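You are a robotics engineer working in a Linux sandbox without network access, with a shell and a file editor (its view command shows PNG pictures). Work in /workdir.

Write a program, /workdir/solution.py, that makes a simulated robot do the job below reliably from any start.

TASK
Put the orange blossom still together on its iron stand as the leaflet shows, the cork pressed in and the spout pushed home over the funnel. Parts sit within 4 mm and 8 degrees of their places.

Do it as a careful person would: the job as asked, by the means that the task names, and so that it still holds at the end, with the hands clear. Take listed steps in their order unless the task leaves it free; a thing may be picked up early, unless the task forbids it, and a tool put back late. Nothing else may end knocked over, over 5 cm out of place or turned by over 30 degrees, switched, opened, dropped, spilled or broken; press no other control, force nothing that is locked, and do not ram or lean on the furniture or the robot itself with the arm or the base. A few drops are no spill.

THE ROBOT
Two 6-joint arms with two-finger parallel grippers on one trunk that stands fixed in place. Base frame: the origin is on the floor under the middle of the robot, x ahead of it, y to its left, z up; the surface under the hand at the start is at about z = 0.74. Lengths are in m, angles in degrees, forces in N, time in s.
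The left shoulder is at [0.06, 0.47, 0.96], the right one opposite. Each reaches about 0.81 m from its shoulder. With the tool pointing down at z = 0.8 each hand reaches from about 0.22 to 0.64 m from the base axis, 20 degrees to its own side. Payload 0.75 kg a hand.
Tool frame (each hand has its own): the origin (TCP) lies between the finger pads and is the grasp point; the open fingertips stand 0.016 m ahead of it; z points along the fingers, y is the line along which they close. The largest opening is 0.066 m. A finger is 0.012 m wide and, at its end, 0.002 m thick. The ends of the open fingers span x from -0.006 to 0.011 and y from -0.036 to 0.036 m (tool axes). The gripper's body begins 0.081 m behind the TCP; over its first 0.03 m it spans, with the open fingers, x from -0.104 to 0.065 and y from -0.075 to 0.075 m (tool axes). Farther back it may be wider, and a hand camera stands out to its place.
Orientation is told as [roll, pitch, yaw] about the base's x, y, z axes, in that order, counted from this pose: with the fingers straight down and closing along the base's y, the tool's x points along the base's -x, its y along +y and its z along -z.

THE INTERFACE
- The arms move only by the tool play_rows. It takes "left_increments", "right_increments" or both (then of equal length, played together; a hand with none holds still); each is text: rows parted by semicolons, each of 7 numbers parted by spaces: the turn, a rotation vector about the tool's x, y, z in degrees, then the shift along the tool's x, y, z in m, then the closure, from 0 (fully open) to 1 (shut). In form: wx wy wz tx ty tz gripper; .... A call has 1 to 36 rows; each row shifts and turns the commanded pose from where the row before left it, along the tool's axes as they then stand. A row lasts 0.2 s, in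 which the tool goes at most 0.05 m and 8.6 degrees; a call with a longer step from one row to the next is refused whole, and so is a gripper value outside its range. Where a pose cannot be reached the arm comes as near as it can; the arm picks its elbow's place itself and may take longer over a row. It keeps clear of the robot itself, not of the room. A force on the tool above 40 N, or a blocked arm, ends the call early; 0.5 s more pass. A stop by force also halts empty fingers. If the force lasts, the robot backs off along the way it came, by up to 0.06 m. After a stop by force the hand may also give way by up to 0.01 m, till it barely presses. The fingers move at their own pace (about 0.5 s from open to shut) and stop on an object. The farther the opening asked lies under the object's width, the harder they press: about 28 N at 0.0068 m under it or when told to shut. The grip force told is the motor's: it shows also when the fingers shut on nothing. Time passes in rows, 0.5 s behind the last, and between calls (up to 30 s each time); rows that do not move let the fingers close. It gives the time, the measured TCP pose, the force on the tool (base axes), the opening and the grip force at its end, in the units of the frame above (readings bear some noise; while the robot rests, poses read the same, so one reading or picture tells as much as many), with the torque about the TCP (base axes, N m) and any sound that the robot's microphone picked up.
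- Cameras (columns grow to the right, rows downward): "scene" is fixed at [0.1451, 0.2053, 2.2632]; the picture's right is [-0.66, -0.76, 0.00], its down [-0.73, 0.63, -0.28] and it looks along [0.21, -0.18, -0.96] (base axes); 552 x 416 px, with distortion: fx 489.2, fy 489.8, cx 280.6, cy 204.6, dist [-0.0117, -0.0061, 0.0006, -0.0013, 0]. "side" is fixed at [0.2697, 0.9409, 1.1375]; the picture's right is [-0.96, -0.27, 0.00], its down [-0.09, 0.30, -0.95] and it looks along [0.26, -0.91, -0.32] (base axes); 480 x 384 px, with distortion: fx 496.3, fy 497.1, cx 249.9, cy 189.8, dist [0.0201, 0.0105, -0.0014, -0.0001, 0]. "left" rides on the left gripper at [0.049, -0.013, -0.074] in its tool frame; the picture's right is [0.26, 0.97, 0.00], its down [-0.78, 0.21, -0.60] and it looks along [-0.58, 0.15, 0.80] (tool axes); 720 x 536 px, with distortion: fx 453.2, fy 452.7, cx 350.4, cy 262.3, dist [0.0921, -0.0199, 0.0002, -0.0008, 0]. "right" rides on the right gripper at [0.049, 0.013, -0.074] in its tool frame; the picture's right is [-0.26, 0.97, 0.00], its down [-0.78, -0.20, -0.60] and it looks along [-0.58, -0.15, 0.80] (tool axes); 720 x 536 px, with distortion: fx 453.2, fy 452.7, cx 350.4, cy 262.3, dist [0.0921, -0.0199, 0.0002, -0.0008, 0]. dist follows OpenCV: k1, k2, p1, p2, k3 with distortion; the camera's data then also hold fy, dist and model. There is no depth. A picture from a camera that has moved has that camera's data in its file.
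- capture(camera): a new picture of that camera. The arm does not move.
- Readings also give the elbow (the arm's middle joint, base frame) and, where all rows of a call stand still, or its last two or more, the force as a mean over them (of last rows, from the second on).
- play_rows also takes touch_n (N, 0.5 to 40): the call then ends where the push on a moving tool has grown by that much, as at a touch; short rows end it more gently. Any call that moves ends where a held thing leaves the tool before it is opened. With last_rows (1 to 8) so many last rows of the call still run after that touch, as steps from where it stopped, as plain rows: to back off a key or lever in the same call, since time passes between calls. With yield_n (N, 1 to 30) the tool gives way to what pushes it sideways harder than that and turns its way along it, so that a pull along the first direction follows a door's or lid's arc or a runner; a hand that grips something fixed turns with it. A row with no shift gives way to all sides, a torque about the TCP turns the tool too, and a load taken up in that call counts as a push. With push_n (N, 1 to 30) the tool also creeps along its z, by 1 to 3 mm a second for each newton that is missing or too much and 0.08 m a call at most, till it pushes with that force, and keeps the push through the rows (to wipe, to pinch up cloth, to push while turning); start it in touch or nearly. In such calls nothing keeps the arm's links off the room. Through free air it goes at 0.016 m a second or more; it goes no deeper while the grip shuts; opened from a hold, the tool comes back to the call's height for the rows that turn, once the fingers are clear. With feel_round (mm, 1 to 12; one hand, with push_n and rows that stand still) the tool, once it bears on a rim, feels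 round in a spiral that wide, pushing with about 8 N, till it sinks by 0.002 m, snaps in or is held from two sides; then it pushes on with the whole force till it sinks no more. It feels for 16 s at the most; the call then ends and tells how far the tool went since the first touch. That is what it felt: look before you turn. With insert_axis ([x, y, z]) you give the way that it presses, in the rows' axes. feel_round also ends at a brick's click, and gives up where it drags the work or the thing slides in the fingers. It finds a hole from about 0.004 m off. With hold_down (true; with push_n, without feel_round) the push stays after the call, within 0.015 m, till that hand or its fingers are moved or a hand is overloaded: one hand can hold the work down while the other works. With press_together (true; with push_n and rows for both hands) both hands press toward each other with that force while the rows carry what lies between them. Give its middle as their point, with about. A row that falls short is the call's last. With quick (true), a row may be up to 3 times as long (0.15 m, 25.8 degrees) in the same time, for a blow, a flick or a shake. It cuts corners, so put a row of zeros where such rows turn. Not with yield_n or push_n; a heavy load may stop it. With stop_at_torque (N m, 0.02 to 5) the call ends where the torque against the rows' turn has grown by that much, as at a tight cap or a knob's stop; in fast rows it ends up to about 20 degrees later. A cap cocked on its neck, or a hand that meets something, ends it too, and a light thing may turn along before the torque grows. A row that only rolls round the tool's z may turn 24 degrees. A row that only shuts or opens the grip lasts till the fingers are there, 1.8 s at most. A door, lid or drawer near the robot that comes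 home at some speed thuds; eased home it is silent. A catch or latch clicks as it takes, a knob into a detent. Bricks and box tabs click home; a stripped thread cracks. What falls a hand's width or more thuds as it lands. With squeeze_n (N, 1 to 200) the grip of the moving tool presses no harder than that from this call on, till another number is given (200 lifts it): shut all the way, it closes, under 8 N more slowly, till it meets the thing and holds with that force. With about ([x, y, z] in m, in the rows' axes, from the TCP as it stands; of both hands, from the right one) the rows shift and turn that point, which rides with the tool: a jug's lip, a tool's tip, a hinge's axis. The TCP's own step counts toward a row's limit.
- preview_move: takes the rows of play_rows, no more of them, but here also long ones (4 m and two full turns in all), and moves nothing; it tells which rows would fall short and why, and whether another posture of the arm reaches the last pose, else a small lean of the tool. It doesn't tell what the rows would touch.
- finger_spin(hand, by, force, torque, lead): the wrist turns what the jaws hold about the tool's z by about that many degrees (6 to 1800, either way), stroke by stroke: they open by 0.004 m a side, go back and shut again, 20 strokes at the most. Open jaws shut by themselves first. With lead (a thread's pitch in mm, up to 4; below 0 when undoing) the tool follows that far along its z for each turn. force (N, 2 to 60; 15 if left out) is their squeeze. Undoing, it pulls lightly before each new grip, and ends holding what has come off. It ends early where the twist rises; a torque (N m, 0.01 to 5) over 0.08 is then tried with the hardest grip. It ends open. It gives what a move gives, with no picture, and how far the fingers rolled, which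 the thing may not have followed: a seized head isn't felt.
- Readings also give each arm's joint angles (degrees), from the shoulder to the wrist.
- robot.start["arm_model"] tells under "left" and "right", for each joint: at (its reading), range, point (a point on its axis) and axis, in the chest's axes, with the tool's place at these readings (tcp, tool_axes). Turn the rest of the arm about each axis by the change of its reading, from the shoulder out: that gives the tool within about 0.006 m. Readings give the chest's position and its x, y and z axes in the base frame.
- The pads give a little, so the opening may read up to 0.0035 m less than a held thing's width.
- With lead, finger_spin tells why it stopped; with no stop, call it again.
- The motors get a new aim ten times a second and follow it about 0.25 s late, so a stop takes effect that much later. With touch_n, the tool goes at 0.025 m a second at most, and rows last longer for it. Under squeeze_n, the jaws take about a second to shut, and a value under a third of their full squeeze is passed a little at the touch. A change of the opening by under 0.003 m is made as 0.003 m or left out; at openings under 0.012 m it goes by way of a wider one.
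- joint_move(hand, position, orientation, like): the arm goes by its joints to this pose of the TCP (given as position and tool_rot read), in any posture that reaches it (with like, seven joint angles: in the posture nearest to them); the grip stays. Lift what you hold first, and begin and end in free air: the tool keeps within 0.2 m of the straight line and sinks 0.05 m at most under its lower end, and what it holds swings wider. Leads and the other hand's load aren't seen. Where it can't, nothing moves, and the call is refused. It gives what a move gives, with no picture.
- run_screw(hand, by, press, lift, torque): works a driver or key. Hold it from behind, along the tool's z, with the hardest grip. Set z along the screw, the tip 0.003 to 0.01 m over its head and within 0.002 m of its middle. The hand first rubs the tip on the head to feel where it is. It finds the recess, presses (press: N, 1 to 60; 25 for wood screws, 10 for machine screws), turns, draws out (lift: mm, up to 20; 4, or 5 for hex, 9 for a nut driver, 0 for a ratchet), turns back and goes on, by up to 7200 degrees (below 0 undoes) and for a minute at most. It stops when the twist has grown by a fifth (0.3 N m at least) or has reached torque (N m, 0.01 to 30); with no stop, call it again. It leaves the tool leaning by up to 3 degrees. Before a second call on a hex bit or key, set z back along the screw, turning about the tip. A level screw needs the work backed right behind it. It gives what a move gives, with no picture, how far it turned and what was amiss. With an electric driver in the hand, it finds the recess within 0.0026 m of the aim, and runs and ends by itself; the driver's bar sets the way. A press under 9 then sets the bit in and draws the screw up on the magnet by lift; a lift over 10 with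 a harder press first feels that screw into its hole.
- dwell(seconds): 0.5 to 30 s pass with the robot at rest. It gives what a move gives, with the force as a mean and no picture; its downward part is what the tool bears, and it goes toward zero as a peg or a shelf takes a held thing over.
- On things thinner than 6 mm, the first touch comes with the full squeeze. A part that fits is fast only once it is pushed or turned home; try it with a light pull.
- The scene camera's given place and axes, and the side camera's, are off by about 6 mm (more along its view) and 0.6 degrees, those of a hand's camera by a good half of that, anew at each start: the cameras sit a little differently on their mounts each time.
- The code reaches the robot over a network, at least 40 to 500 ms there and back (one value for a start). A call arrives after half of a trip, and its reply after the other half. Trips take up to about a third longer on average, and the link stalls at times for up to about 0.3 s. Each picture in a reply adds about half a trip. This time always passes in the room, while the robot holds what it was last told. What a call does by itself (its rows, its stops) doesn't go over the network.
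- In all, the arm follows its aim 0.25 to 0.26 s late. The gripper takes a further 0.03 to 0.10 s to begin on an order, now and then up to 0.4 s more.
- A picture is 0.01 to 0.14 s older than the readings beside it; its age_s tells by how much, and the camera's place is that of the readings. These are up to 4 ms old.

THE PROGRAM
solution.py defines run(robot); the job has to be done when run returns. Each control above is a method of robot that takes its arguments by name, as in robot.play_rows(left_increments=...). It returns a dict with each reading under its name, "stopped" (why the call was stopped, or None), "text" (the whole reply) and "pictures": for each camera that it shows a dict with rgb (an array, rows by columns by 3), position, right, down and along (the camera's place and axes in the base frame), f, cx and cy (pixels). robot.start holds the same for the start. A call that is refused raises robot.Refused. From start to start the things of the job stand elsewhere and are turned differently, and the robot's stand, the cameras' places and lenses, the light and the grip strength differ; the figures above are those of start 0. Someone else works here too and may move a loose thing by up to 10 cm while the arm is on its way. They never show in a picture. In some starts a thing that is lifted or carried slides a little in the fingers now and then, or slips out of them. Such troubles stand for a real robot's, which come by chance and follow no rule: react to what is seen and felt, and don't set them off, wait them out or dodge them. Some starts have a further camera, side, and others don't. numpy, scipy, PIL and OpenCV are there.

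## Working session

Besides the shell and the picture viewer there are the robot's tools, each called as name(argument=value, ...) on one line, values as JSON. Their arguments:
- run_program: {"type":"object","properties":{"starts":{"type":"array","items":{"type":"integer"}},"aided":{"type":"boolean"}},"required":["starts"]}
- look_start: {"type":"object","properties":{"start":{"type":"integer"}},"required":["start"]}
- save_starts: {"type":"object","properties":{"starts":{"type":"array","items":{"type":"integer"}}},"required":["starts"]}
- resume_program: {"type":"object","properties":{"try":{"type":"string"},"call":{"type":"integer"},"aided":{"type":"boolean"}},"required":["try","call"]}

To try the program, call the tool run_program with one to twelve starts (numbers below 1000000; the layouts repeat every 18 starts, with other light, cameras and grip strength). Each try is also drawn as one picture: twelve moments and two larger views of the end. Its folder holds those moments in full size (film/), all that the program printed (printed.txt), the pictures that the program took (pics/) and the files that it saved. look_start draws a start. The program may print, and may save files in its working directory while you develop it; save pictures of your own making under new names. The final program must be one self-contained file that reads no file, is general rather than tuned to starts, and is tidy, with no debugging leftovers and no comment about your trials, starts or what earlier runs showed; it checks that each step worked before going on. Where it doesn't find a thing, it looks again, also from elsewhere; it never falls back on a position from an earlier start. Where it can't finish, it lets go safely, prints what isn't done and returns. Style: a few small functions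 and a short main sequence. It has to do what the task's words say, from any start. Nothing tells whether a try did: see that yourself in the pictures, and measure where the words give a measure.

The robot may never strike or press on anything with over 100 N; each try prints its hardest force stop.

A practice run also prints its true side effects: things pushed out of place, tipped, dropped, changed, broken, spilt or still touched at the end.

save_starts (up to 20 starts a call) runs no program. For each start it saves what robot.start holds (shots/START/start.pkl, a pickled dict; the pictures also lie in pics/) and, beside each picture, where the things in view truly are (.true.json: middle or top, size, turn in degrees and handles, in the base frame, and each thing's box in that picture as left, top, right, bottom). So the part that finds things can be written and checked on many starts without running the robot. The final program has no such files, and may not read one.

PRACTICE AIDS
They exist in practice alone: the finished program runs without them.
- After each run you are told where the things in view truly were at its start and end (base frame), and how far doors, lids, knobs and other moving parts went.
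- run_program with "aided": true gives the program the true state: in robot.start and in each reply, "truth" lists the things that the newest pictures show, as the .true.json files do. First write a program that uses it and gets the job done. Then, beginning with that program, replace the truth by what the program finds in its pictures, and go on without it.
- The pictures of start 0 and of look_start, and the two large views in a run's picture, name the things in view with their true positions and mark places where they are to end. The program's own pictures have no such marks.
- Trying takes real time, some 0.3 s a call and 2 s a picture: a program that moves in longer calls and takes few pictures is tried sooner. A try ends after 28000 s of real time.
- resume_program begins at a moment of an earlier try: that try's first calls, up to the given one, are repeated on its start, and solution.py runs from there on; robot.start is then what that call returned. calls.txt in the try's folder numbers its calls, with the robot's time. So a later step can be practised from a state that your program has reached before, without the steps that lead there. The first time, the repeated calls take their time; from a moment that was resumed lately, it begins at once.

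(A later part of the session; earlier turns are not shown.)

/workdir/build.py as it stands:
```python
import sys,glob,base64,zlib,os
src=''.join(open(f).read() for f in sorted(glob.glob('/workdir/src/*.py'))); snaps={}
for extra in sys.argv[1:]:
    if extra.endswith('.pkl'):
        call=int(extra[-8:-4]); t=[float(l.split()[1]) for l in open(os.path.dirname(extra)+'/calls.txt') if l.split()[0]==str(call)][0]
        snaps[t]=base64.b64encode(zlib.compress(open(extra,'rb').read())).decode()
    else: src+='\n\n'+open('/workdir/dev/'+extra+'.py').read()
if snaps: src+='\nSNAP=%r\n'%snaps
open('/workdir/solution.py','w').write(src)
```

```bash
cd /workdir && python3 build.py draw hook && python3 -c "import solution" && rm -f log.txt && cat src/e_view.py src/f_arm.py
```

```text
# ---------------------------------------------------------------- fitting shapes to pictures

FAIR, SURE = 0.4, 0.58   # the least agreement of edges on which a thing counts as seen again, or as found afresh
CHANCE = np.random.default_rng(0)


def tones(rgb):
    """Redness, warmth and darkness of colours."""
    r, g, b = np.moveaxis(rgb, -1, 0)
    y = (r + g) / 2
    return np.stack([(r - g) / (r + g + 20), (y - b) / (y + b + 20), -np.log((r + g + b) / 3 + 12) / 2], -1)


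def sample(image, pixels):
    pixels = np.float32(pixels)
    return cv2.remap(image, pixels[..., 0], pixels[..., 1], cv2.INTER_LINEAR, borderMode=cv2.BORDER_REPLICATE)


class View:
    """A picture without distortion, and the lens that took it."""

    def __init__(self, picture, lens):
        self.lens, self.blurred = lens, {}
        K = np.array([[picture["f"], 0, picture["cx"]], [0, picture.get("fy", picture["f"]), picture["cy"]], [0, 0, 1]])
        distortion, self.size = np.array(picture.get("dist", np.zeros(5)), float), picture["rgb"].shape[1::-1]
        self.K = cv2.getOptimalNewCameraMatrix(K, distortion, self.size, 0)[0]
        maps = cv2.initUndistortRectifyMap(K, distortion, None, self.K, self.size, cv2.CV_32FC1)
        rgb = cv2.remap(np.float32(picture["rgb"]), *maps, cv2.INTER_CUBIC, borderMode=cv2.BORDER_REPLICATE)
        self.rgb = np.maximum(cv2.GaussianBlur(rgb, (0, 0), 0.6), 0)

    @property
    def eye(self):
        return self.lens.at[:3, 3]

    def tones(self, blur):
        if blur not in self.blurred:
            self.blurred[blur] = cv2.GaussianBlur(tones(self.rgb), (0, 0), blur)
        return self.blurred[blur]

    def project(self, points):
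        p = apply(inv(self.lens.at), points) @ self.K.T
        return p[..., :2] / np.maximum(p[..., 2:], 1e-3)

    def rays(self, pixels):
        return unit(np.c_[pixels, np.ones(len(pixels))] @ np.linalg.inv(self.K).T) @ self.lens.at[:3, :3].T

    def inside(self, pixels, margin=8):
        return ((pixels > margin) & (pixels + 1 + margin < self.size)).all(-1)

    def cast(self, things, pixels):
        """Distance and material of the nearest of the things at each pixel."""
        eye, rays = self.eye, self.rays(pixels)
        far, stuff = np.array([thing.cast(eye, rays) for thing in things]).swapaxes(0, 1)
        return far.min(0), np.where(np.isfinite(far.min(0)), stuff[far.argmin(0), np.arange(len(pixels))], BACKGROUND).astype(int)


class Edges:
    """Points on the edges of a thing that a view should show, with the step of tones due at each."""

    def __init__(self, view, thing, others=(), apart=4):
        self.view, self.thing = view, thing
        eye = apply(inv(thing.at), view.eye)
        self.local = thing.shape.edges(eye, max(1, round(1000 * apart * norm(thing.shape.middle - eye) / view.K[0, 0])))
        whole = len(self.local)
        self.local = self.local[view.inside(view.project(self.points()))]
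        proud = self.points() + 0.0003 * self.turned(6)
        everything = [thing, *(other for other in others if other is not thing)]
        self.local = self.local[view.cast(everything, view.project(proud))[0] > np.linalg.norm(proud - view.eye, axis=1) - 0.0005]
        pixels, normals = self.pixels()
        before, after = view.cast(everything, np.vstack([pixels - normals, pixels + normals]))[1].reshape(2, -1)
        usable = (np.maximum(before, after) != BACKGROUND) & (np.maximum(before, after) != UNKNOWN)
        self.local, self.due = self.local[usable], (LOOKS[after] - LOOKS[before])[usable]
        self.weights = np.minimum(np.linalg.norm(self.due, axis=1) + 0.15, 0.6)
        self.length, self.share = apart * len(self.local), len(self.local) / max(whole, 1)

    def turned(self, column):
        return self.local[:, column:column + 3] @ self.thing.at[:3, :3].T

    def points(self):
        return apply(self.thing.at, self.local[:, :3])

    def pixels(self):
        """Where the points fall in the picture, and the edges' normals there."""
        points = self.points()
        pixels = self.view.project(points)
        along = unit(self.view.project(points + 1e-4 * self.turned(3)) - pixels)
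        return pixels, np.c_[along[:, 1], -along[:, 0]]

    def merit(self, step):
        """How well steps of tones (points x trials x 3) match those that are due, from 0 to 1."""
        size = np.linalg.norm(self.due, axis=1)[:, None]
        matched = np.clip(np.einsum("nkc,nc->nk", step, unit(self.due)) / (0.6 * size + 1e-6), 0, 1)
        contrast, known = (step * step).sum(2), np.minimum(size / 0.18, 1)
        return known * matched + (1 - known) * 0.8 * contrast / (contrast + 0.05 ** 2)

    def search(self, reach):
        """For each point, the steps of colour within reach pixels across its edge: where, and how fitting."""
        pixels, normals = self.pixels()
        steps = np.arange(-reach - 2, reach + 3)
        lines = pixels[:, None] + steps[:, None] * normals[:, None]
        along = np.c_[-normals[:, 1], normals[:, 0]][:, None]
        rgb = sum(sample(self.view.rgb, lines + d * along) for d in (-1.5, 0, 1.5)) / 3
        slope = np.linalg.norm(rgb[:, 2:] - rgb[:, :-2], axis=2)
        a, b, c = slope[:, :-2], slope[:, 1:-1], slope[:, 2:]
        offset = steps[2:-2] + np.clip((a - c) / (2 * (a - 2 * b + c) - 1e-6), -.5, .5)
        tone = tones(rgb)
        merit = self.merit(tone[:, 4:] - tone[:, :-4]) * (b >= a) * (b > c) * b / (b + 3)
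        return pixels[:, None] + offset[..., None] * normals[:, None], merit

    def pulls(self, places, merit, width):
        """Each point's distance (pixels) to the steps found near it, and the trust in that."""
        pixels, normals = self.pixels()
        gaps = np.einsum("nkc,nc->nk", places - pixels[:, None], normals)
        weights = merit ** 2 * np.exp(-0.5 * (gaps / width) ** 2)
        total = weights.sum(1)
        return (weights * gaps).sum(1) / (total + 1e-9), total / (total + 0.1)

    def shifts(self, reach, count):
        """The best few shifts (pixels) that lay the points on fitting steps of colour, and their scores."""
        pixels, normals = self.pixels()
        blur = max(1, round(reach / 16))
        line = np.arange(-reach, reach + 1e-6, 1.5 * blur)
        trials = np.c_[*grid(line, line)]
        before, after = (sample(self.view.tones(blur), pixels[:, None] + trials + d * blur * normals[:, None]) for d in (-1.5, 1.5))
        score = np.float32(self.weights @ self.merit(after - before) / self.weights.sum())
        peaks = np.flatnonzero(score >= cv2.dilate(score.reshape(len(line), -1), np.ones((5, 5), np.uint8)).ravel())
        return [(score[i], trials[i]) for i in peaks[np.argsort(-score[peaks])[:count]]]

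    def slopes(self):
        """How each state of the filter moves each point across its edge, in pixels."""
        lens, points = self.view.lens, self.points()
        x, y, z = apply(inv(lens.at), points).T
        n = self.pixels()[1] * np.diag(self.view.K)[:2]
        push = (np.c_[n, -(n[:, 0] * x + n[:, 1] * y) / z] / z[:, None]) @ lens.at[:3, :3].T
        twist = np.cross(self.turned(0), push)
        if self.thing.round:
            twist -= np.outer(twist @ self.thing.at[:3, 2], self.thing.at[:3, 2])
        return (np.c_[push, twist] @ self.thing.slopes()
                - np.c_[push, np.cross(points - lens.at[:3, 3], push)] @ lens.slopes())

    def vagueness(self):
        """By how many pixels the points may lie off."""
        J = self.slopes()
        return float(np.sqrt(np.percentile(((J @ self.thing.doubt.P) * J).sum(1), 90)))

    def agreement(self):
        """The share of the edges that the picture bears out."""
        return float(self.weights @ self.pulls(*self.search(3), 1.2)[1] / self.weights.sum()) if self.length else 0.0


def refine(view, thing, others, widest, shift=None, start=0):
    """Corrects all poses till the thing's edges lie on those in the picture; gives their agreement."""
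    doubt = thing.doubt
    moved, P = np.zeros(len(doubt.P)) + start, doubt.P

    def pull(edges, gaps, weights):
        J = edges.slopes()
        A = (J.T * weights) @ J
        after = np.linalg.solve(np.eye(len(moved)) + doubt.P @ A, doubt.P)
        step = after @ (J.T @ (weights * gaps) + A @ moved) - moved
        doubt.correct(step)
        moved[:] += step
        return (after + after.T) / 2

    for width in [w for w in (11, 7, 4.5, 3, 1.8, 1.1) if w <= max(widest, 1.8)]:
        edges = Edges(view, thing, others, max(4, 1.5 * width))
        if shift is not None:
            pull(edges, edges.pixels()[1] @ shift, np.full(len(edges.local), 0.02))
            edges, shift = Edges(view, thing, others, max(4, 1.5 * width)), None
        if len(edges.local) < 4:
            return 0.0
        steps = edges.search(int(2 * width + 1))
        for _ in range(3):
            gaps, trust = edges.pulls(*steps, width)
            P = pull(edges, gaps, trust / (width + 0.7) ** 2)
    surprise = moved @ np.linalg.solve(doubt.P + 1e-12 * np.eye(len(moved)), moved)
    doubt.P = P
    return edges.agreement() - 0.004 * max(0, surprise - 25)


def fits(view, thing, others, start=0):
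    """Fits of a thing from where it stands and from the best shifts: the agreement of each, and the poses after it."""
    edges, doubt = Edges(view, thing, others, 7), thing.doubt
    if edges.length:
        vague, before = edges.vagueness(), doubt.save()
        shifts = edges.shifts(min(2.5 * vague, 70), 2) if vague > 4 else []
        for widest, shift in [(min(2.5 * vague, 11), None), *((7, shift) for _, shift in shifts)]:
            doubt.restore(before)
            yield refine(view, thing, others, widest, shift, start), doubt.save()


def far_fits(view, thing, others):
    """Fits of a thing that may have shifted unseen: from where it stands, and from chance poses if it is vague."""
    doubt = thing.doubt
    thing.loosen(spread(3, 2))
    vague, before = Edges(view, thing, others, 7).vagueness(), doubt.save()
    starts = CHANCE.multivariate_normal(np.zeros(len(doubt.P)), doubt.P, 10, check_valid="ignore", method="eigh")
    for start in [0 * starts[0], *starts[:len(starts) * (vague > 25)]]:
        doubt.restore(before)
        doubt.correct(start)
        yield from fits(view, thing, others, start)


def track(view, thing, others):
    """Fits a thing that should be about where it is thought to be; gives the agreement of the best fit."""
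    doubt = thing.doubt
    before = doubt.save()
    score, after = max(fits(view, thing, others), key=lambda fit: fit[0], default=(0, None))
    if score < SURE and after and isinstance(thing, Part):
        doubt.restore(before)
        least = max(score, FAIR) + SURE - FAIR
        better = (fit for fit in far_fits(view, thing, others) if fit[0] > least)
        score, after = max(better, key=lambda fit: fit[0], default=(score, after))
    doubt.restore(after if score > FAIR else before)
    return score


# ---------------------------------------------------------------- the arms

WIDEST = 0.066
PLAY = np.array([0.14, 1.1, 0.5, 0.13, 0.22, 0.18])   # degrees that friction holds each joint off its command
WOBBLE = spread(1.5, 0.4)                             # what the joints' offsets leave unexplained
SLIP = spread((2.5, 0.7, 2.5), (3, 4, 3))             # how far a part may shift between the pads


def read_pose(reply, name):
    R = Rotation.from_euler("xyz", reply[name + "_tool_rot"], degrees=True).as_matrix()
    return pose(reply[name + "_position"], R @ np.diag([-1.0, 1, -1]))


class Arm:
    """An arm with its hand and camera. It is steered in true joint angles, with friction and sag made up for."""

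    def __init__(self, doubt, name, side, reply):
        self.name, self.side, self.joints = name, side, Joints(doubt, side)
        self.tool = Thing(doubt, self.joints, unsure=WOBBLE)
        self.lens = Thing(doubt, self.tool, camera_mount(side), spread(3, 0.3))
        self.fingers = [Thing(doubt, self.tool, shape=Shape(finger(way))) for way in (1, -1)]
        self.pad = Thing(doubt, self.tool, PAD)
        self.aim, self.sag, self.bare_sag, self.slack = read_pose(reply, name), np.zeros(6), np.zeros(6), np.zeros(6)
        self.opening, self.held = WIDEST, None
        self.joints.read = joints_for(side, self.aim)
        self.read(reply)

    def read(self, reply):
        before = self.joints.at
        self.joints.read, self.gap = joints_for(self.side, read_pose(reply, self.name)), reply[self.name + "_finger_gap"]
        self.force = np.array(reply[self.name + "_contact_force"])
        step = change(before, self.joints.at)
        kept = np.exp(-norm(step[:3]) / 0.4 - norm(step[3:]) / 2)
        self.tool.local = nudged(UPRIGHT, kept * change(UPRIGHT, self.tool.local))
        self.tool.loosen(WOBBLE * np.sqrt(1 - kept ** 2), kept)
        for jaw, way in zip(self.fingers, (1, -1)):
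            jaw.put(self.tool, pose((0, way * self.gap / 2, 0)), spread((0, 0.2, 0), 0))

    def hold(self, part, grip):
        self.pad.put(self.tool, PAD, SLIP)
        part.put(self.pad, inv(grip @ PAD), 0)
        self.held, self.bare_sag = part, self.sag

    def holds(self):
        """Whether the fingers stand as far apart as the held part is wide."""
        return self.held is not None and max(0.0007, self.held.kind.width / 1000 - 0.007) < self.gap < WIDEST - 0.003

    @property
    def grip(self):
        """The tool's pose in the frame of the part that it holds."""
        return inv(self.pad.local @ self.held.local)

    def solve(self, tools):
        """The joint angles that put the tool at these poses."""
        return joints_for(self.side, inv(self.joints.parent.at) @ tools @ inv(self.tool.local))

    def leeway(self, angles):
        """By how many degrees the joints keep within their limits."""
        return np.minimum(angles - LOWEST, HIGHEST - angles).min(-1)

    def balls(self, angles, gap, load=None):
        """The balls that fill hand and forearm, then points of a load: their places, radii and the room wanted."""
        poses = self.joints.parent.at @ links(self.side, angles)
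        hand = hand_balls(self.side, gap)
        if load is not None:
            hand = np.vstack([hand, np.c_[load, np.zeros(len(load)), np.full(len(load), 0.012)]])
        places = np.concatenate([apply(poses[..., 6, :, :] @ self.tool.local, hand[:, :3]),
                                 apply(poses[..., 2, :, :], FOREARM_BALLS[:, :3])], -2)
        return places, *np.vstack([hand, FOREARM_BALLS])[:, 3:].T

    def bulk(self):
        """The arm as it stands, without its fingers: rows of x, y, z and radius."""
        places, radii, _ = self.balls(self.joints.angles, self.gap)
        return np.c_[places, radii][FINGER_BALLS:]

    def knuckles(self):
        """The fingers' roots, which hide part of the hand's own view."""
        y = self.gap / 2 + np.arange(0.018, 0.05, 0.007)
        return np.array([(*apply(self.tool.at, (0.017, y, -0.049)), 0.012) for y in (*y, *-y)])

    def lag(self):
        return joints_for(self.side, self.aim) - self.joints.read

    def learn(self, moved):
        """Takes the sag from how far the joints trail their command after a move."""
        lag = self.lag()
        self.sag = self.sag + np.minimum(abs(moved), 1) * (lag - self.sag - PLAY * self.slack)
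        self.sag = np.clip(np.clip(self.sag, lag - PLAY, lag + PLAY), -5.5, 5.5)

    def commands(self, path):
        """The poses to command for a path of joint angles."""
        commands, self.slack = [], np.clip((self.lag() - self.sag) / PLAY, -1, 1)
        for before, angles in zip([self.joints.angles, *path], path):
            self.slack = np.clip(self.slack + (angles - before) / 0.15, -1, 1)
            commands.append(angles - self.joints.local + self.sag + PLAY * self.slack)
        return links(self.side, np.array(commands))[:, 6]

    def rows(self, commands):
        rows = []
        for command in commands:
            step = change(UPRIGHT, inv(self.aim) @ command)
            self.aim = command
            rows.append(" ".join(f"{v:.6f}" for v in (*np.degrees(step[3:]), *step[:3], 1 - self.opening / WIDEST)))
        return rows

    def distance(self, tool):
        step = change(self.tool.at, tool)
        return max(norm(step[:3]), 0.15 * norm(step[3:]))

    def line(self, tool, count):
        """Joint angles along the straight way to a pose."""
        path = self.solve(between(self.tool.at, tool, np.arange(1, count + 1) / count))
        if self.leeway(path).min() < min(-3, self.leeway(self.joints.angles) - 1):
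            raise Trouble(f"a pose is out of the {self.name} arm's reach")
        return path


def in_short_steps(starts, paths):
    """Paths of poses of equal length, with more poses put in wherever a step of one is too long for a row."""
    longer = [[] for _ in paths]
    for poses in zip(*paths):
        steps = [change(a, b) for a, b in zip(starts, poses)]
        count = int(max(max(norm(s[:3]) / 0.045, np.degrees(norm(s[3:])) / 8) for s in steps)) + 1
        for path, a, b in zip(longer, starts, poses):
            path.extend(between(a, b, np.arange(1, count + 1) / count))
        starts = poses
    return longer
```

```bash
cd /workdir && cat src/g_bench.py src/h_find.py
```

```text
# ---------------------------------------------------------------- the robot at its table

FAR = 0.70                                             # the leaflet and the wall stand beyond this x
TRUNK = 0.19, 0.89                                     # the robot's own body fills the room behind this x, under this z
LEVERS = np.radians([0.6, 0.6, 0.45, 0.3, 0.3, 0.3])   # about how far a degree of each joint carries the hand


class Room:
    """What an arm has to keep clear of: the trunk, the table, the parts on it and perhaps the other arm."""

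    def __init__(self, bench, skip=(), arm=None):
        skins = [part.skin() for part in bench.parts.values() if part not in skip]
        self.tree = cKDTree(np.vstack(skins))
        self.floor = TABLE + (0 if bench.surveyed else 0.12)
        self.arm = np.c_[*arm.balls(arm.joints.angles, arm.gap)[:2]][np.r_[:FINGER_BALLS:4, FINGER_BALLS:FINGER_BALLS + 19]] if arm else None

    def around(self, places, radii):
        """The free distance round each ball."""
        free = np.minimum(self.tree.query(places, distance_upper_bound=0.1)[0], places[..., 2] - self.floor)
        free = np.minimum(free, (places[..., ::2] - TRUNK).max(-1))
        if self.arm is not None:
            gaps = cdist(places.reshape(-1, 3), self.arm[:, :3]) - self.arm[:, 3]
            free = np.minimum(free, gaps.min(1).reshape(free.shape))
        return free - radii


class Bench:
    """The robot, and all that it knows of its arms and the things before it."""

    def __init__(self, robot):
        self.robot, self.doubt, self.surveyed, self.snapped, self.troubles = robot, Doubt(), False, False, 0
        self.top = self.berth = None   # the free part of the table, and the pose to which the stand was brought
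        self.arms = [Arm(self.doubt, name, side, robot.start) for name, side in (("left", 1), ("right", -1))]
        self.parts = {name: Part(self.doubt, name) for name in KINDS}

    def other(self, arm):
        return self.arms[arm is self.arms[0]]

    def whim(self, count):
        """Chance numbers to add to costs, so that a step that went wrong is tried in another way."""
        return min(self.troubles, 3) * CHANCE.random(count)

    def play(self, paths):
        """Runs the arms along paths of joint angles, one row for each."""
        commands = in_short_steps([arm.aim for arm in paths], [arm.commands(path) for arm, path in paths.items()])
        for first in range(0, len(commands[0]), 36):
            aims = {arm: arm.aim for arm in paths}
            rows = {arm.name + "_increments": "; ".join(arm.rows(c[first:first + 36])) for arm, c in zip(paths, commands)}
            try:
                reply = self.robot.play_rows(**rows)
            except self.robot.Refused as why:
                for arm in paths:
                    arm.aim = aims[arm]
                raise Trouble(f"a move was refused ({why})") from why
            self.snapped |= "snap" in str(reply.get("heard"))
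            for arm in self.arms:
                arm.read(reply)
            cut_short = reply["stopped"] or next((key for key in reply if "out of reach" in key), None)
            if cut_short:
                for arm in paths:
                    arm.aim = read_pose(reply, arm.name)
                raise Trouble(f"the arm stopped ({cut_short})")

    def follow(self, paths):
        """Runs the arms along paths and learns how far their joints sag under what they bear."""
        before = {arm: arm.joints.read for arm in paths}
        self.play(paths)
        for arm in paths:
            arm.learn(arm.joints.read - before[arm])

    def move(self, tools, pace=0.004, within=0.001, tries=1):
        """Takes arms straight to their poses, by pace metres a row; further tries make up for what is missing."""
        for _ in range(tries):
            count = int(max(arm.distance(tool) for arm, tool in tools.items()) / pace) + 1
            self.follow({arm: arm.line(tool, count) for arm, tool in tools.items()})
            if all(arm.distance(tool) < within for arm, tool in tools.items()):
                return

    def relax(self, *arms):
        """Stops the arms from pressing on anything."""
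        for arm in arms:
            arm.sag = arm.bare_sag
        self.play({arm: [arm.joints.angles] * 3 for arm in arms})

    def grip(self, arm, opening):
        arm.opening = min(opening, WIDEST)
        self.play({arm: [arm.joints.angles] * 4})

    def travel(self, arm, tool):
        """Goes to a pose by the shortest way that keeps well clear of everything."""
        start, end = arm.joints.angles, arm.solve(tool)
        room = Room(self, [arm.held], self.other(arm))
        load = None if arm.held is None else apply(inv(arm.grip), thinned(arm.held.shape.skin, 0.02))
        gap = max(arm.gap, arm.opening)
        places, radii, _ = arm.balls(np.array([start, end]), gap, load)
        least, far = min(0.012, room.around(places, radii).min() - 0.003), max(FAR, (places[..., 0] + radii).max())
        best = (np.inf, None)
        for corners in sorted(detours(arm, start, end), key=length):
            if length(corners) >= best[0]:
                break
            places = arm.balls(strung(corners, 0.015), gap, load)[0]
            free = room.around(places, radii).min(1)
            beyond = np.maximum((places[..., 0] + radii).max(1) - far, 0)
            cost = length(corners) + 4 * (np.maximum(0.04 - free, 0) + beyond).sum() + 200 * max(least - free.min(), 0)
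            if free.min() > least - 0.006 and cost < best[0]:
                best = (cost, corners)
        if best[1] is None:
            raise Trouble(f"the {arm.name} arm has no free way")
        self.follow({arm: strung(best[1], 0.035 if arm.held is None else 0.025, pause=2)})

    def park(self, arm):
        home = pose((0.32, 0.47 * arm.side, 1.1)) @ pointing(0, 10)
        if norm(change(arm.tool.at, home)[:3]) > 0.04:
            self.travel(arm, home)

    def viewpoint(self, arm, point, reach, steepness, shun=()):
        """A tool pose from which the camera sees a point from about that far and steeply, and not from shunned bearings."""
        bearing, slope, far, spin = grid(range(-135, 136, 15), range(10, 81, 10), reach * np.array([.8, 1, 1.25, 1.6, 2]), range(-90, 91, 30))
        sight = arm.lens.local @ frame((0, -0.2, 1))
        sight = frame(sight[:3, 2], p=sight[:3, 3])
        eyes = pose(point) @ pointing(bearing, 90 - slope, spin) @ mm(0, 0, -1000 * far)
        angles = arm.solve(eyes @ inv(sight))
        cost = abs(slope - steepness) / 25 + 2.5 * abs(np.log(far / reach)) + abs(spin) / 120
        cost += abs((angles - arm.joints.angles) * LEVERS).max(1) / 2 + np.maximum(15 - arm.leeway(angles), 0) / 15
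        cost += sum(np.maximum(60 - abs(wrap(bearing - b)), 0) / 25 for b in shun) + 0.6 * self.whim(len(cost))
        chosen = [i for i in np.argsort(cost) if arm.leeway(angles[i]) > 2][:400]
        room = Room(self, [], self.other(arm))
        places, radii, _ = arm.balls(angles[chosen], WIDEST)
        free = (room.around(places, radii).min(1) > 0.035) & ((places[..., 0] + radii).max(1) < FAR)
        lines = point + unit(eyes[chosen, :3, 3] - point)[:, None] * np.linspace(0.11, 0.8 * reach, 8)[:, None]
        cost = cost[chosen] + np.maximum(0.04 - room.around(lines, 0).min(1), 0) / 0.015
        if not free.any():
            raise Trouble(f"the {arm.name} camera has no free view")
        best = np.array(chosen)[free][cost[free].argmin()]
        return eyes[best] @ inv(sight), bearing[best]

    def watch(self, arm, point, reach=0.24, steepness=30, shun=()):
        """Takes the camera to look at a point; gives the bearing along which it looks."""
        tool, bearing = self.viewpoint(arm, point, reach, steepness, shun)
        arm.opening = WIDEST
        self.travel(arm, tool)
        return bearing

    def scenery(self, arm):
        """All that may show in the arm's camera."""
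        parts = [part for part in self.parts.values() if not part.lost]
        return [*parts, *self.arms[0].fingers, *self.arms[1].fingers, Balls(np.vstack([self.other(arm).bulk(), arm.knuckles()]))]

    def look(self, arm, least=FAIR):
        """Fits the known things in a new picture, the plainest first, and looks for lost ones; gives the parts seen."""
        view = View(self.robot.capture(camera=arm.name)["pictures"][arm.name], arm.lens)
        scenery = self.scenery(arm)
        for thing in (*self.parts.values(), self.arms[0].pad, self.arms[1].pad):
            thing.loosen(spread(0.1, (0.05, 0.05, 0)))
        shown = {thing: Edges(view, thing, scenery, 7) for thing in scenery[:-1] if thing not in arm.fingers}
        scores = {thing: track(view, thing, scenery) for thing in sorted(shown, key=lambda t: -shown[t].weights.sum())
                  if shown[thing].length > (70 if shown[thing].share > 0.12 else 250)}
        bearing = [part.parent for part in self.parts.values()]
        for thing, score in scores.items():
            if thing.parent is None and thing not in bearing and score < FAIR and shown[thing].share > 0.5:
                thing.lost = True
        lost = [part for part in self.parts.values() if part.lost]
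        if lost:
            Search(view, self.scenery(arm)).find(lost)
        self.hook(arm, view, scores, shown, lost)
        return [part for part in self.parts.values() if not part.lost and (part in lost or scores.get(part, 0) > least)]

    def hook(self, *a): pass

    def calibrate(self, arm):
        """Finds how the camera sits on the hand, from the open fingers in its picture."""
        view = View(self.robot.capture(camera=arm.name)["pictures"][arm.name], arm.lens)
        jaws = Thing(self.doubt, arm.tool, shape=Shape(*(Prism(*(apply(jaw.local, end) for end in jaw.shape.prisms[0][:2]), HAND)
                                                         for jaw in arm.fingers)))
        return track(view, jaws, [])


def detours(arm, start, end):
    """Ways between two postures, as lists of corners: straight, or raised and drawn in on the way."""
    tools = links(arm.side, np.array([start, end]))[:, 6]
    inward = unit((shoulder(arm.side) - tools[:, :3, 3]) * (1, 1, 0))
    yield [start, end]
    for lift, pull in zip(*grid((0, 0.04, 0.08, 0.13, 0.19, 0.26), (0, 0.07, 0.15))):
        first, second = np.clip(joints_for(arm.side, shifted(tools, lift * UP + pull * inward)), LOWEST, HIGHEST)
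        yield from ([start, first, end], [start, second, end], [start, first, second, end])


def length(corners):
    return abs(np.diff(corners, axis=0) * LEVERS).max(1).sum()


def strung(corners, pace, pause=0):
    """Postures along the corners, pace metres apart, pausing at each."""
    legs = [np.linspace(a, b, 2 + int(length([a, b]) / pace))[1:] for a, b in zip(corners, corners[1:])]
    return np.vstack([np.vstack([leg, *[leg[-1]] * pause]) for leg in legs])


# ---------------------------------------------------------------- finding things on the table

CELL = 0.004
CELLS = np.stack(np.meshgrid(np.arange(0.2, 0.9, CELL), np.arange(-0.76, 0.76, CELL), TABLE, indexing="ij"), -1)[:, :, 0]


class Search:
    """Looks in one view for parts whose place isn't known: first by their colour, then by their edges."""

    def __init__(self, view, scenery):
        self.view, self.scenery = view, scenery
        width, height = np.array(view.size) // 4
        rows, columns = grid(range(height), range(width))
        hidden = np.isfinite(view.cast(scenery, 4.0 * np.c_[columns, rows] + 1.5)[0]).reshape(height, width)
        self.bare = 1 - cv2.resize(cv2.dilate(np.float32(hidden), None), view.size)
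        tone, bare = self.from_above(0)
        bluish = tone[(bare > 0.5) & (tone[..., 0] < 0) & (tone[..., 1] < -0.01)]
        self.table = np.median(bluish, 0) if len(bluish) else np.zeros(3)

    def from_above(self, height):
        """The tones on a level plane, and where it shows."""
        pixels = self.view.project(CELLS + height * UP)
        return sample(self.view.tones(1), pixels), sample(self.bare, pixels) * self.view.inside(pixels, 0)

    def likeness(self, tone, stuff):
        weights = np.array([1.3, 1, 0.4])
        off = np.linalg.norm((tone - self.table - FILLS[stuff]) * weights, axis=-1)
        width = 0.3 * np.linalg.norm(FILLS[stuff] * weights, axis=-1) + 0.04 + 0.04 * (stuff == BACKGROUND)
        return np.exp(-0.5 * (off / width) ** 2)

    def clues(self, shape, rest):
        """Where a patch of the shape's colour and size lies on the table: the best few places for its middle."""
        middle = apply(rest, shape.middle)
        radii = np.linalg.norm((apply(rest, shape.skin) - middle)[:, :2], axis=1) / CELL
        outer = np.percentile(radii, 90)
        line = np.arange(-int(1.2 * outer + 5), int(1.2 * outer + 5) + 1)
        r = np.hypot(*np.meshgrid(line, line))
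        inside, border = (r > radii.min() - 0.5) & (r < outer), (r > 1.2 * outer + 1) & (r < line[-1])
        tone, bare = self.from_above(middle[2])
        stuff = (shape.prisms or shape.lathes)[0].stuff
        filled = cv2.filter2D(self.likeness(tone, stuff) * bare, -1, inside / inside.sum())
        clear = cv2.filter2D(self.likeness(tone, BACKGROUND) * bare + 0.6 * (1 - bare), -1, border / border.sum())
        score = np.float32(filled * clear)
        peaks = np.flatnonzero((score > 0.08) & (score >= cv2.dilate(score, np.ones((len(line) // 2,) * 2, np.uint8))))
        return CELLS.reshape(-1, 3)[peaks[np.argsort(-score.ravel()[peaks])[:3]]] + middle[2] * UP

    def lay(self, part, lying, pixel):
        """Puts the part on the table, lying so, with its middle at that pixel."""
        middle, eye, ray = apply(lying, part.shape.middle), self.view.eye, self.view.rays(pixel[None])[0]
        height, tilt = (6, 7) if part.fallen else (0.3, 0.2) if part.shape.radius > 0.058 else (1.5, 2)
        unsure = spread((30, 30, height), (tilt, tilt, 20))
        part.put(None, shifted(lying, eye + ray * (TABLE + middle[2] - eye[2]) / ray[2] - middle), unsure)

    def guesses(self, part, rest, place):
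        """The best few ways to lay the part near a place: (score, lying, pixel)."""
        steps = 1 if part.name not in OBLONG and abs(rest[2, 2]) > 0.99 else 24
        pixel, found = self.view.project(place), []
        reach = (0.3 * part.shape.radius + 0.006) * self.view.K[0, 0] / norm(place - self.view.eye)
        for lying in turn(2, np.arange(steps) * 360 / steps) @ rest:
            self.lay(part, lying, pixel)
            edges = Edges(self.view, part, self.scenery, 4 + 60 * part.shape.radius)
            if edges.share > 0.25:
                found += [(score, lying, pixel + shift) for score, shift in edges.shifts(reach, 1 if steps > 1 else 2)]
        return sorted((guess for guess in found if guess[0] > 0.3), key=lambda guess: -guess[0])[:3]

    def swivel(self, part):
        """Turns a round part about its axis to where its fittings show."""
        def support(local):
            part.local = local
            edges = Edges(self.view, part, self.scenery, 3)
            return edges.weights @ (edges.pulls(*edges.search(4), 1.8)[1] - 0.5)
        part.local = max(part.local @ turn(2, np.arange(0, 360, 5)), key=support)
        part.loosen(spread(0, (0, 0, 5)))
        return refine(self.view, part, self.scenery, 4.5)

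    def covering(self, part):
        """How much of the part shows, how well that has its colour, and how well its surroundings have the table's."""
        corners = self.view.project(part.skin())
        low, high = corners.min(0), corners.max(0)
        step = max((high - low).max() / 40, 1)
        pixels = np.stack(np.meshgrid(*(np.arange(a - 6 * step, b + 6 * step, step) for a, b in zip(low, high))), -1)
        far, stuff = (x.reshape(pixels.shape[:2]) for x in self.view.cast([part], pixels.reshape(-1, 2)))
        hidden = self.view.cast(self.scenery, pixels.reshape(-1, 2))[0].reshape(far.shape)
        shown = self.view.inside(pixels) & (np.isinf(hidden) | (far < hidden))
        within = np.isfinite(far)
        around = cv2.dilate(np.uint8(within), None, iterations=5) > cv2.dilate(np.uint8(within), None)
        alike = self.likeness(sample(self.view.tones(1), pixels), stuff)
        return (shown[within].mean(), *((alike * (zone & shown)).sum() / ((zone & shown).sum() + 1) for zone in (within, around)))

    def fit(self, part, lying, pixel):
        """Fits the part from this start; gives how sure it is that the part lies there."""
        self.lay(part, lying, pixel)
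        score = refine(self.view, part, self.scenery, 7)
        if score < FAIR:
            return 0
        shown, coloured, bare = self.covering(part)
        enough = 0.55 if part.shape.radius > 0.058 else 0.85
        return score * min(1, shown / enough) ** 2 * min(1, coloured / 0.45) * min(1, bare / 0.6)

    def find(self, parts):
        """Places those of the parts that show, the surest and largest first."""
        doubt, tried = self.view.lens.doubt, []
        before = doubt.save()
        for part in parts:
            for rare, rest in enumerate(part.kind.rests):
                for _, lying, pixel in (guess for place in self.clues(part.shape, rest) for guess in self.guesses(part, rest, place)):
                    score = self.fit(part, lying, pixel) - 0.08 * rare
                    lying = turn(2, np.degrees(change(lying, part.at)[5])) @ lying
                    tried.append((score, part, lying, self.view.project(part.middle())))
                    doubt.restore(before)
        for score, part, lying, pixel in sorted(tried, key=lambda trial: -trial[0] - trial[1].shape.radius):
            if part.lost and score > SURE:
                before = doubt.save()
                part.lost = self.fit(part, lying, pixel) < SURE or any(overlap(part, other) for other in self.scenery)
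                if part.lost:
                    doubt.restore(before)
                    continue
                if part.name == "cooler":
                    self.swivel(part)
                self.scenery.append(part)


def free_top(picture, covered):
    """The least and greatest x and y of the table top before the leaflet, on which the covered points lie."""
    view = View(picture, Thing(Doubt(), local=pose(picture["position"], np.c_[picture["right"], picture["down"], picture["along"]])))
    tone, low, high = sample(view.tones(1), view.project(CELLS)), covered.min(0), covered.max(0)
    amid = ((CELLS > low) & (CELLS < high))[..., :2].all(-1)
    table = np.median(tone[amid & (tone[..., 1] < np.median(tone[amid][:, 1]))], 0)
    bare = np.linalg.norm((tone - table) * (1, 1, 0.1), axis=-1) < 0.05
    paper = np.uint8(~bare & (tone[..., 2] < table[2] + 0.03) & (CELLS[..., 0] > 0.6) & (abs(CELLS[..., 1]) < 0.4))
    _, labels, stats, _ = cv2.connectedComponentsWithStats(cv2.morphologyEx(paper, cv2.MORPH_CLOSE, np.ones((3, 3))))
    far = CELLS[labels == 1 + stats[1:, 4].argmax()][:, 0].min() if stats[1:, 4].max(initial=0) > 300 else 0.68
    x, y = CELLS[:, 0, 0][bare.mean(1) > 0.25], CELLS[0, :, 1][bare.mean(0) > 0.25]
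    edges = np.clip([(x.min() + 0.025, y.min() + 0.025), (far, y.max() - 0.025)], low[:2] - 0.15, high[:2] + 0.15)
    return np.minimum(edges[0], low[:2]), np.array([far - 0.02, max(edges[1, 1], high[1])])


def overlap(part, other):
    """Whether two parts take up much the same room."""
    if not isinstance(other, Part) or norm(part.middle() - other.middle()) > part.shape.radius + other.shape.radius:
        return False
    small, large = sorted((part, other), key=lambda p: p.shape.radius)
    sides = ConvexHull(large.skin()).equations
    return ((small.skin() @ sides[:, :3].T + sides[:, 3]).max(1) < 0.002).mean() > 0.45
```

```bash
cd /workdir && cat src/i_plan.py src/j_hands.py
```

```text
# ---------------------------------------------------------------- choosing grips

# One carry of a part: with which arm and grip, and to which pose on which support (None for the table).
Leg = namedtuple("Leg", "ease arm grip support local", defaults=[None] * 4)
STANDOFF = mm(0, 0, -50)
TAKING, LEAVING = 0.028, 0.012   # how much wider than a part the fingers come, and at least go
EASY, DOABLE = 0.75, 0.2
DETOUR = 0.3                     # the ease that is lost by putting a part down on its way
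STRONGEST = 12.2                 # N m that a shoulder holds


def easiest(legs):
    return max(legs, key=lambda leg: leg.ease)


def ease_of(arm, tools, gap, room, load=0):
    """How comfortably the arm holds each of the poses: 1 with all room it wants, 0 or less if it can't."""
    angles = arm.solve(tools)
    ease = np.minimum(arm.leeway(angles) / 16 + 0.15, 1)
    if load:
        ease = np.minimum(ease, (STRONGEST - strain(arm.side, angles) - load) / 0.8)
    able = ease > 0.1
    if able.any():
        places, radii, wanted = arm.balls(angles[able], gap)
        ease[able] = np.minimum(ease[able], (room.around(places, radii) / wanted).min(1))
    return ease


def hand_room(arm, part, gap, floor=0):
    """For each grip, the share of the room wanted that the hand has from the part itself and from a floor."""
    balls = hand_balls(arm.side, gap)
    places = apply(part.at @ part.kind.grips, balls[:, :3])
    free = np.minimum(cKDTree(part.skin()).query(places, distance_upper_bound=0.1)[0], places[..., 2] - floor)
    return ((free - balls[:, 3]) / balls[:, 4]).min(1)


def under(places, radii):
    """Points on the outlines of balls as seen from above, at the height of their lowest point."""
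    outline = turn(2, np.arange(0, 360, 15))[:, :3, 0] - UP
    return (places[..., None, :] + radii[:, None, None] * outline).reshape(-1, 3)


def loose_parts(bench):
    return [bench.parts[name] for name in ORDER if bench.parts[name].parent is None]


class Planner:
    """Finds how a part gets to its seat: in one carry, or by way of a place on the table."""

    def __init__(self, bench, part, skip=()):
        self.bench, self.part, self.grips, self.support = bench, part, part.kind.grips, bench.parts[part.kind.support]
        self.room, self.seat = Room(bench, [part, *skip]), self.support.at @ part.kind.seat
        self.turns, self.weight = 36 if part.round else 1, WEIGHTS.get(part.name, 0)
        self.wide, self.narrow = np.minimum(part.kind.width / 1000 + np.array([TAKING, LEAVING]), WIDEST)
        self.clear = {arm: hand_room(arm, part, (self.wide + self.narrow) / 2) for arm in bench.arms}
        entry = self.seat[:3, :3] @ part.kind.entry[:3, 3]
        self.taking = {arm: self.ease(arm, part.at, self.wide) for arm in bench.arms}
        self.seating = {arm: self.ease(arm, self.seat, self.narrow, way=entry + 0.03 * unit(entry)) for arm in bench.arms}

    def load(self, arm, at):
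        """The torque of the part's weight on the shoulder."""
        return self.weight * norm((at[:3, 3] - shoulder(arm.side))[:2])

    def ease(self, arm, at, gap, usable=True, way=0.04 * UP, lifting=True):
        """For each usable grip, the ease of coming to the part at this pose and of taking it that way from there."""
        ease = np.where(usable & (self.clear[arm] > DOABLE), np.minimum(self.clear[arm], 1), -1.0)
        for shift, back in ((0.0015 * UP, UPRIGHT), (0, STANDOFF), (way, UPRIGHT)):
            left = ease > 0.1
            if left.any():
                tools = shifted(at, shift) @ self.grips[left] @ back
                ease[left] = np.minimum(ease[left], ease_of(arm, tools, gap, self.room, lifting * self.load(arm, at)))
        return ease

    def any_turn(self, ease):
        """Grips that differ only by a turn of a round part are as good as the best of them."""
        return np.tile(ease.reshape(self.turns, -1).max(0), self.turns)

    def leg(self, arm, taking, leaving, support, local):
        """The best carry by one arm, from the ease of each grip at both ends."""
        start, whim = self.any_turn(taking), 1 + 0.2 * self.bench.whim(len(taking))
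        lean = 1 + self.grips[:, :3, 2] @ local[2, :3]
        last = np.argmax(np.minimum(start, leaving) * whim + 0.1 * (start + leaving) - 0.25 * lean)
        styles = len(taking) // self.turns
        first = last % styles + styles * np.argmax((taking * whim)[last % styles::styles])
        grip = self.grips[first]
        return Leg(min(taking[first], leaving[last]), arm, grip, support, local @ self.grips[last] @ inv(grip))

    def to_table(self, at):
        """The best carry to a pose on the table."""
        return easiest(self.leg(arm, ease, self.ease(arm, at, self.narrow, self.any_turn(ease) > DOABLE), None, at)
                       for arm, ease in self.taking.items())

    def to_seat(self, at):
        """The best carry from a pose to the seat."""
        return easiest(self.leg(arm, self.ease(arm, at, self.wide, self.any_turn(ease) > DOABLE), ease,
                                self.support, self.part.kind.seat) for arm, ease in self.seating.items())

    def places(self, keep_off=()):
        """Poses on free spots of the table: near, roomy ones on the side of the part's seat first."""
        part, (low, high) = self.part, self.bench.top
        rest = part.kind.rests[int(part.name == "spout" and part.at[2, 1] < 0)]
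        skin = apply(rest, part.shape.skin)
        outline = skin[ConvexHull(skin[:, :2]).vertices] * (1, 1, 0)
        footprint = thinned(np.vstack([outline * share for share in (1, 0.7, 0.35)]), 0.012)
        x, y, yaw = grid(*(np.arange(a, b, 0.015) for a, b in zip(low, high)), range(0, 360, 360 if part.round else 30))
        turned = pose(np.c_[x, y, 0 * x + TABLE]) @ turn(2, yaw)
        points = apply(turned, footprint)[..., :2]
        taken = np.vstack([self.room.tree.data, *(off[off[:, 2] < TABLE + skin[:, 2].max()] for off in keep_off)])
        free = cKDTree(thinned(taken[:, :2], 0.004)).query(points, distance_upper_bound=0.05)[0].min(1)
        usable = np.flatnonzero((free > 0.012) & ((points > low + 0.005) & (points < high)).all((1, 2)))
        side = -1 if part.name in ("cooler", "cork", "lid") else 1
        away = np.linalg.norm(turned[:, :2, 3] - shoulder(side)[:2], axis=1)
        cost = np.hypot(x - part.at[0, 3], y - part.at[1, 3]) - 4 * np.minimum(free, 0.05) + 3 * np.maximum(away - 0.56, 0)
        usable = usable[np.argsort(cost[usable] + 0.03 * self.bench.whim(len(usable)))]
        return turned[usable[distinct(x[usable] // 0.04, y[usable] // 0.04, yaw[usable])]] @ rest

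    def staging(self, worth, keep_off=()):
        """The carry to the first place that is easy to get to and worth enough, else to the best one."""
        best = Leg(-1)
        enough = min(EASY, *(0.9 * max(ease.max() for ease in end.values()) for end in (self.taking, self.seating)))
        for count, at in enumerate(self.places(keep_off)):
            leg = self.to_table(at)
            if leg.ease > max(best.ease, 0):
                best = easiest([best, leg._replace(ease=min(leg.ease, worth(at)))])
            if best.ease >= max(enough - count / 4000, DOABLE):
                break
        return best

    def plan(self):
        """The first carry of the easiest way to the seat."""
        direct = self.to_seat(self.part.at)
        if direct.ease > np.clip(max(ease.max() for ease in self.taking.values()) - DETOUR, DOABLE, 0.35):
            return direct
        staged = self.staging(lambda at: self.to_seat(at).ease)
        return staged if staged.ease > direct.ease + (DETOUR if direct.ease > DOABLE else 0.05) else direct

    def foresight(self):
        """The planner for the time when the stand is in place, and all earlier parts are on it."""
        bench, before = self.bench, self.bench.doubt.save()
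        bench.parts["stand"].local = bench.berth
        for name in ORDER[:ORDER.index(self.part.name)]:
            bench.parts[name].put(bench.parts[KINDS[name].support], KINDS[name].seat, 0)
        later = Planner(bench, self.part, loose_parts(bench))
        bench.doubt.restore(before)
        return later

    def aside(self, keep_off=()):
        """The carry to a spot from where the part can go on to its seat later, or at least to the other hand now."""
        later, now = self.foresight(), copy.copy(self)
        now.seating = self.seating = later.seating
        return self.staging(lambda at: max(later.to_seat(at).ease, now.to_seat(at).ease - DETOUR, DOABLE + 0.01), keep_off)

    def resting(self, arm):
        """Where the arm can put down the part that it holds."""
        def ease(at):
            tools = at @ np.array([arm.grip, arm.grip @ STANDOFF])
            return ease_of(arm, tools, self.narrow, self.room, self.load(arm, at)).min()
        places = (at @ turn(2, yaw) for at in self.places() for yaw in range(0, 360, 30 if self.part.round else 360))
        best = Leg(0)
        for at in places:
            best = easiest([best, Leg(ease(at), local=at)])
            if best.ease > EASY:
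                break
        if best.local is None:
            raise Trouble(f"there is no room to put the {self.part.name} down")
        return best.local

    def roomiest(self):
        """Of the grips that also fit on the table, the one that is easiest at the seat."""
        legs = []
        for arm, ease in self.seating.items():
            ease = np.minimum(ease, self.any_turn(hand_room(arm, self.part, self.wide, TABLE)))
            legs.append(Leg(ease.max(), arm, self.grips[ease.argmax()]))
        return easiest(legs)

    def hindrances(self):
        """The loose parts that leave the hand too little room at the seat, and the points that it needs."""
        loose = [part for part in loose_parts(self.bench) if part is not self.part]
        ease, arm, grip, *_ = Planner(self.bench, self.part, loose).roomiest()
        places, radii, wanted = arm.balls(arm.solve(self.seat @ grip @ np.array([UPRIGHT, STANDOFF])), self.narrow)
        near = [part for part in loose if ((cKDTree(part.skin()).query(places)[0] - radii) / wanted).min() < 0.7]
        return near if self.roomiest().ease < 0.6 * ease else [], [under(places, radii + wanted)]

    def drag(self):
        """The pull that brings the part near enough to lift it, unless it is: arm, grip, track and parts in the way."""
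        part, arm = self.part, self.bench.arms[int(self.part.at[1, 3] < 0)]
        start = self.ease(arm, part.at, self.wide, lifting=False)
        if max(ease.max() for ease in self.taking.values()) >= min(0.4, 0.7 * start.max()):
            return None
        others = [other for other in self.bench.parts.values() if other is not part]
        pins, best = (part.at @ self.grips)[:, :3, 3] - part.at[:3, 3], (-np.inf, None)
        for far, off in zip(*grid(np.arange(0.04, 0.19, 0.02), range(-60, 61, 15))):
            way = level(heading(shoulder(arm.side) - part.middle()) + off)
            track = shifted(part.at, np.outer(np.linspace(0, far, 7), way))
            lane = cKDTree(apply(track[1:], thinned(part.shape.skin, 0.008)).reshape(-1, 3))
            swept = [other for other in others if lane.query(other.skin(), distance_upper_bound=0.02)[0].min() < 0.014]
            if set(swept) <= set(loose_parts(self.bench)):
                end = np.minimum(self.ease(arm, track[3], self.narrow, start > 0.1, lifting=False),
                                 self.ease(arm, track[-1], self.narrow, start > 0.1))
                merit = start + np.minimum(end, EASY) + 3 * pins @ way - DETOUR * len(swept) - far
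                merit[end < DOABLE] = -np.inf
                if merit.max() > best[0]:
                    best = (merit.max(), (arm, self.grips[merit.argmax()], track, swept))
        return best[1]


# ---------------------------------------------------------------- finding, taking and leaving parts

def missing(bench):
    return [bench.parts[name] for name in ("stand", *ORDER) if bench.parts[name].lost]


def survey(bench):
    """Looks for the parts that are lost: first where they were, then all over the table."""
    spots = [(*part.middle()[:2], 0.38) for part in missing(bench) if part.middle()[2] > 0]
    for x, reach in ((0.4, 0.45), (0.6, 0.45), (0.5, 0.33)):
        spots += [(x, y * side, reach) for side in (1, -1) for y in (0.5, 0.25, 0.02)]
    bench.surveyed = False
    try:
        for x, y, reach in spots:
            if missing(bench) or bench.top is None and x < 0.5:
                arm = bench.arms[int(y < 0)]
                bench.park(bench.other(arm))
                bench.watch(arm, np.array([x, y, TABLE]), reach, 70)
                bench.look(arm)
    finally:
        bench.surveyed = True
    if missing(bench):
        raise Trouble(f"the {missing(bench)[0].name} can't be found")


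def misfit(part, at):
    """How far a part is off a pose: its middle across and along the vertical, and its turn where that shows."""
    off = part.middle() - apply(at, part.shape.middle)
    return norm(off[:2]), off[2], max(angle(part.at[:3, i], at[:3, i]) for i in ((2,) if part.round else (0, 2)))


def inspect(bench, part):
    """Finds a part on the table afresh and from close by, till two findings agree."""
    for _ in range(3):
        survey(bench)
        before, arm = part.at, bench.arms[int(part.middle()[1] < 0)]
        along = [heading(way * before[:3, 0]) for way in (1, -1) if part.name == "cooler"]
        bench.park(bench.other(arm))
        bench.watch(arm, part.middle(), 0.2 + 1.3 * part.shape.radius, 55, along)
        part.lost = True
        if part not in bench.look(arm):
            part.lost = False
            part.lost = part not in bench.look(arm, SURE)
        across, _, turned = misfit(part, before)
        if not part.lost and across < 0.012 and turned < 12:
            return
    raise Trouble(f"it isn't clear how the {part.name} lies")


def review(bench, part):
    """Looks at a part on the still from several sides; tells whether it showed from two."""
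    bearings = [heading(part.at[:3, 0]) + side for side in (-90, 90) if part.name == "spout"]
    reach, steepness, shown = 0.16 + 1.3 * part.shape.radius, 65 if part.name == "sieve" else 25, 0
    for arm in 2 * bench.arms:
        bearings.append(bench.watch(arm, part.middle(), reach, steepness, bearings[-2:]))
        shown += part in bench.look(arm, (FAIR + SURE) / 2)
        if shown == 2:
            return True
    return False


def sight(bench, arm, part):
    """Makes sure that a part is still where it was, and finds its place more exactly."""
    before = part.at
    if part not in bench.look(arm) or misfit(part, before)[0] > 0.02:
        raise Trouble(f"the {part.name} isn't where it was")


def take(bench, arm, part, grip):
    """Closes the hand on a part."""
    bench.park(bench.other(arm))
    arm.opening = min(part.kind.width / 1000 + TAKING, WIDEST)
    bench.travel(arm, part.at @ grip @ STANDOFF)
    sight(bench, arm, part)
    bench.move({arm: part.at @ grip @ mm(0, 0, -24)}, 0.01, 0.003, tries=2)
    sight(bench, arm, part)
    bench.move({arm: part.at @ grip @ mm(0, 0, -8)}, 0.006)
    bench.move({arm: part.at @ grip}, within=0.002, tries=3)
    bench.grip(arm, 0)
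    arm.hold(part, grip)
    if not arm.holds():
        raise Trouble(f"the fingers missed the {part.name}")


def way_out(bench, part):
    """The shift that takes a part out of its seat if it is in it, else up."""
    seat = bench.parts[part.kind.support].at @ part.kind.seat
    entry, off = seat[:3, :3] @ part.kind.entry[:3, 3], (part.at - seat)[:3, 3]
    way = unit(entry)
    if norm(np.cross(off, way)) < 0.015 and -0.01 < off @ way < norm(entry) + 0.01:
        return entry + (0.025 - off @ way) * way
    return 0.03 * UP


def lift(bench, arm):
    """Lifts the part just taken, and sees how it hangs in the fingers."""
    bench.move({arm: shifted(arm.tool.at, way_out(bench, arm.held))}, 0.006, 0.008, tries=3)
    arm.tool.loosen(WOBBLE)
    if not arm.holds():
        raise Trouble(f"the {arm.held.name} didn't come along")
    bench.look(arm)


def let_go(bench, arm, support):
    """Gives the part's weight to its support, opens the fingers as wide as there is room, and draws back."""
    part = arm.held
    bench.relax(arm)
    part.put(support, inv(support.at) @ part.at if support else part.at, spread(2, (1.5, 1.5, 0 if part.round else 2)))
    arm.held, part.fallen = None, False
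    arm.tool.loosen(WOBBLE)
    gaps = np.minimum(part.kind.width / 1000 + np.linspace(LEAVING, TAKING, 3), WIDEST)
    room, tools = Room(bench, [part]), arm.tool.at @ np.array([UPRIGHT, STANDOFF])
    bench.grip(arm, max(gaps, key=lambda gap: min(ease_of(arm, tools, gap, room).min(), 0.7) + 5 * gap))
    back_off(bench, arm)


def back_off(bench, arm):
    """Draws the fingers back from what lies between them."""
    tool = arm.tool.at
    rise = 0.012 * (UP - tool[2, 1] * tool[:3, 1])
    corners = np.array([tool, shifted(tool @ mm(0, 0, -6), rise), shifted(tool @ STANDOFF, rise)])
    bench.follow({arm: strung(arm.solve(corners), 0.008)})


def set_down(bench, arm, at):
    """Puts the held part down on the table."""
    bench.travel(arm, shifted(at, 0.04 * UP) @ arm.grip)
    arm.pad.loosen(SLIP / 2)
    bench.look(arm)
    bench.move({arm: shifted(at, 0.01 * UP) @ arm.grip}, 0.008, 0.003, tries=2)
    for height in (0.003, -0.003, -0.003):
        bench.move({arm: shifted(at, height * UP) @ arm.grip}, 0.003)
    let_go(bench, arm, None)
    bench.look(arm)


def pull(bench, arm, part, grip, track):
    """Slides a part along a track on the table."""
    take(bench, arm, part, grip)
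    for at in (*track[1:], track[-1]):
        bench.move({arm: at @ grip}, 0.006)
    let_go(bench, arm, None)
```

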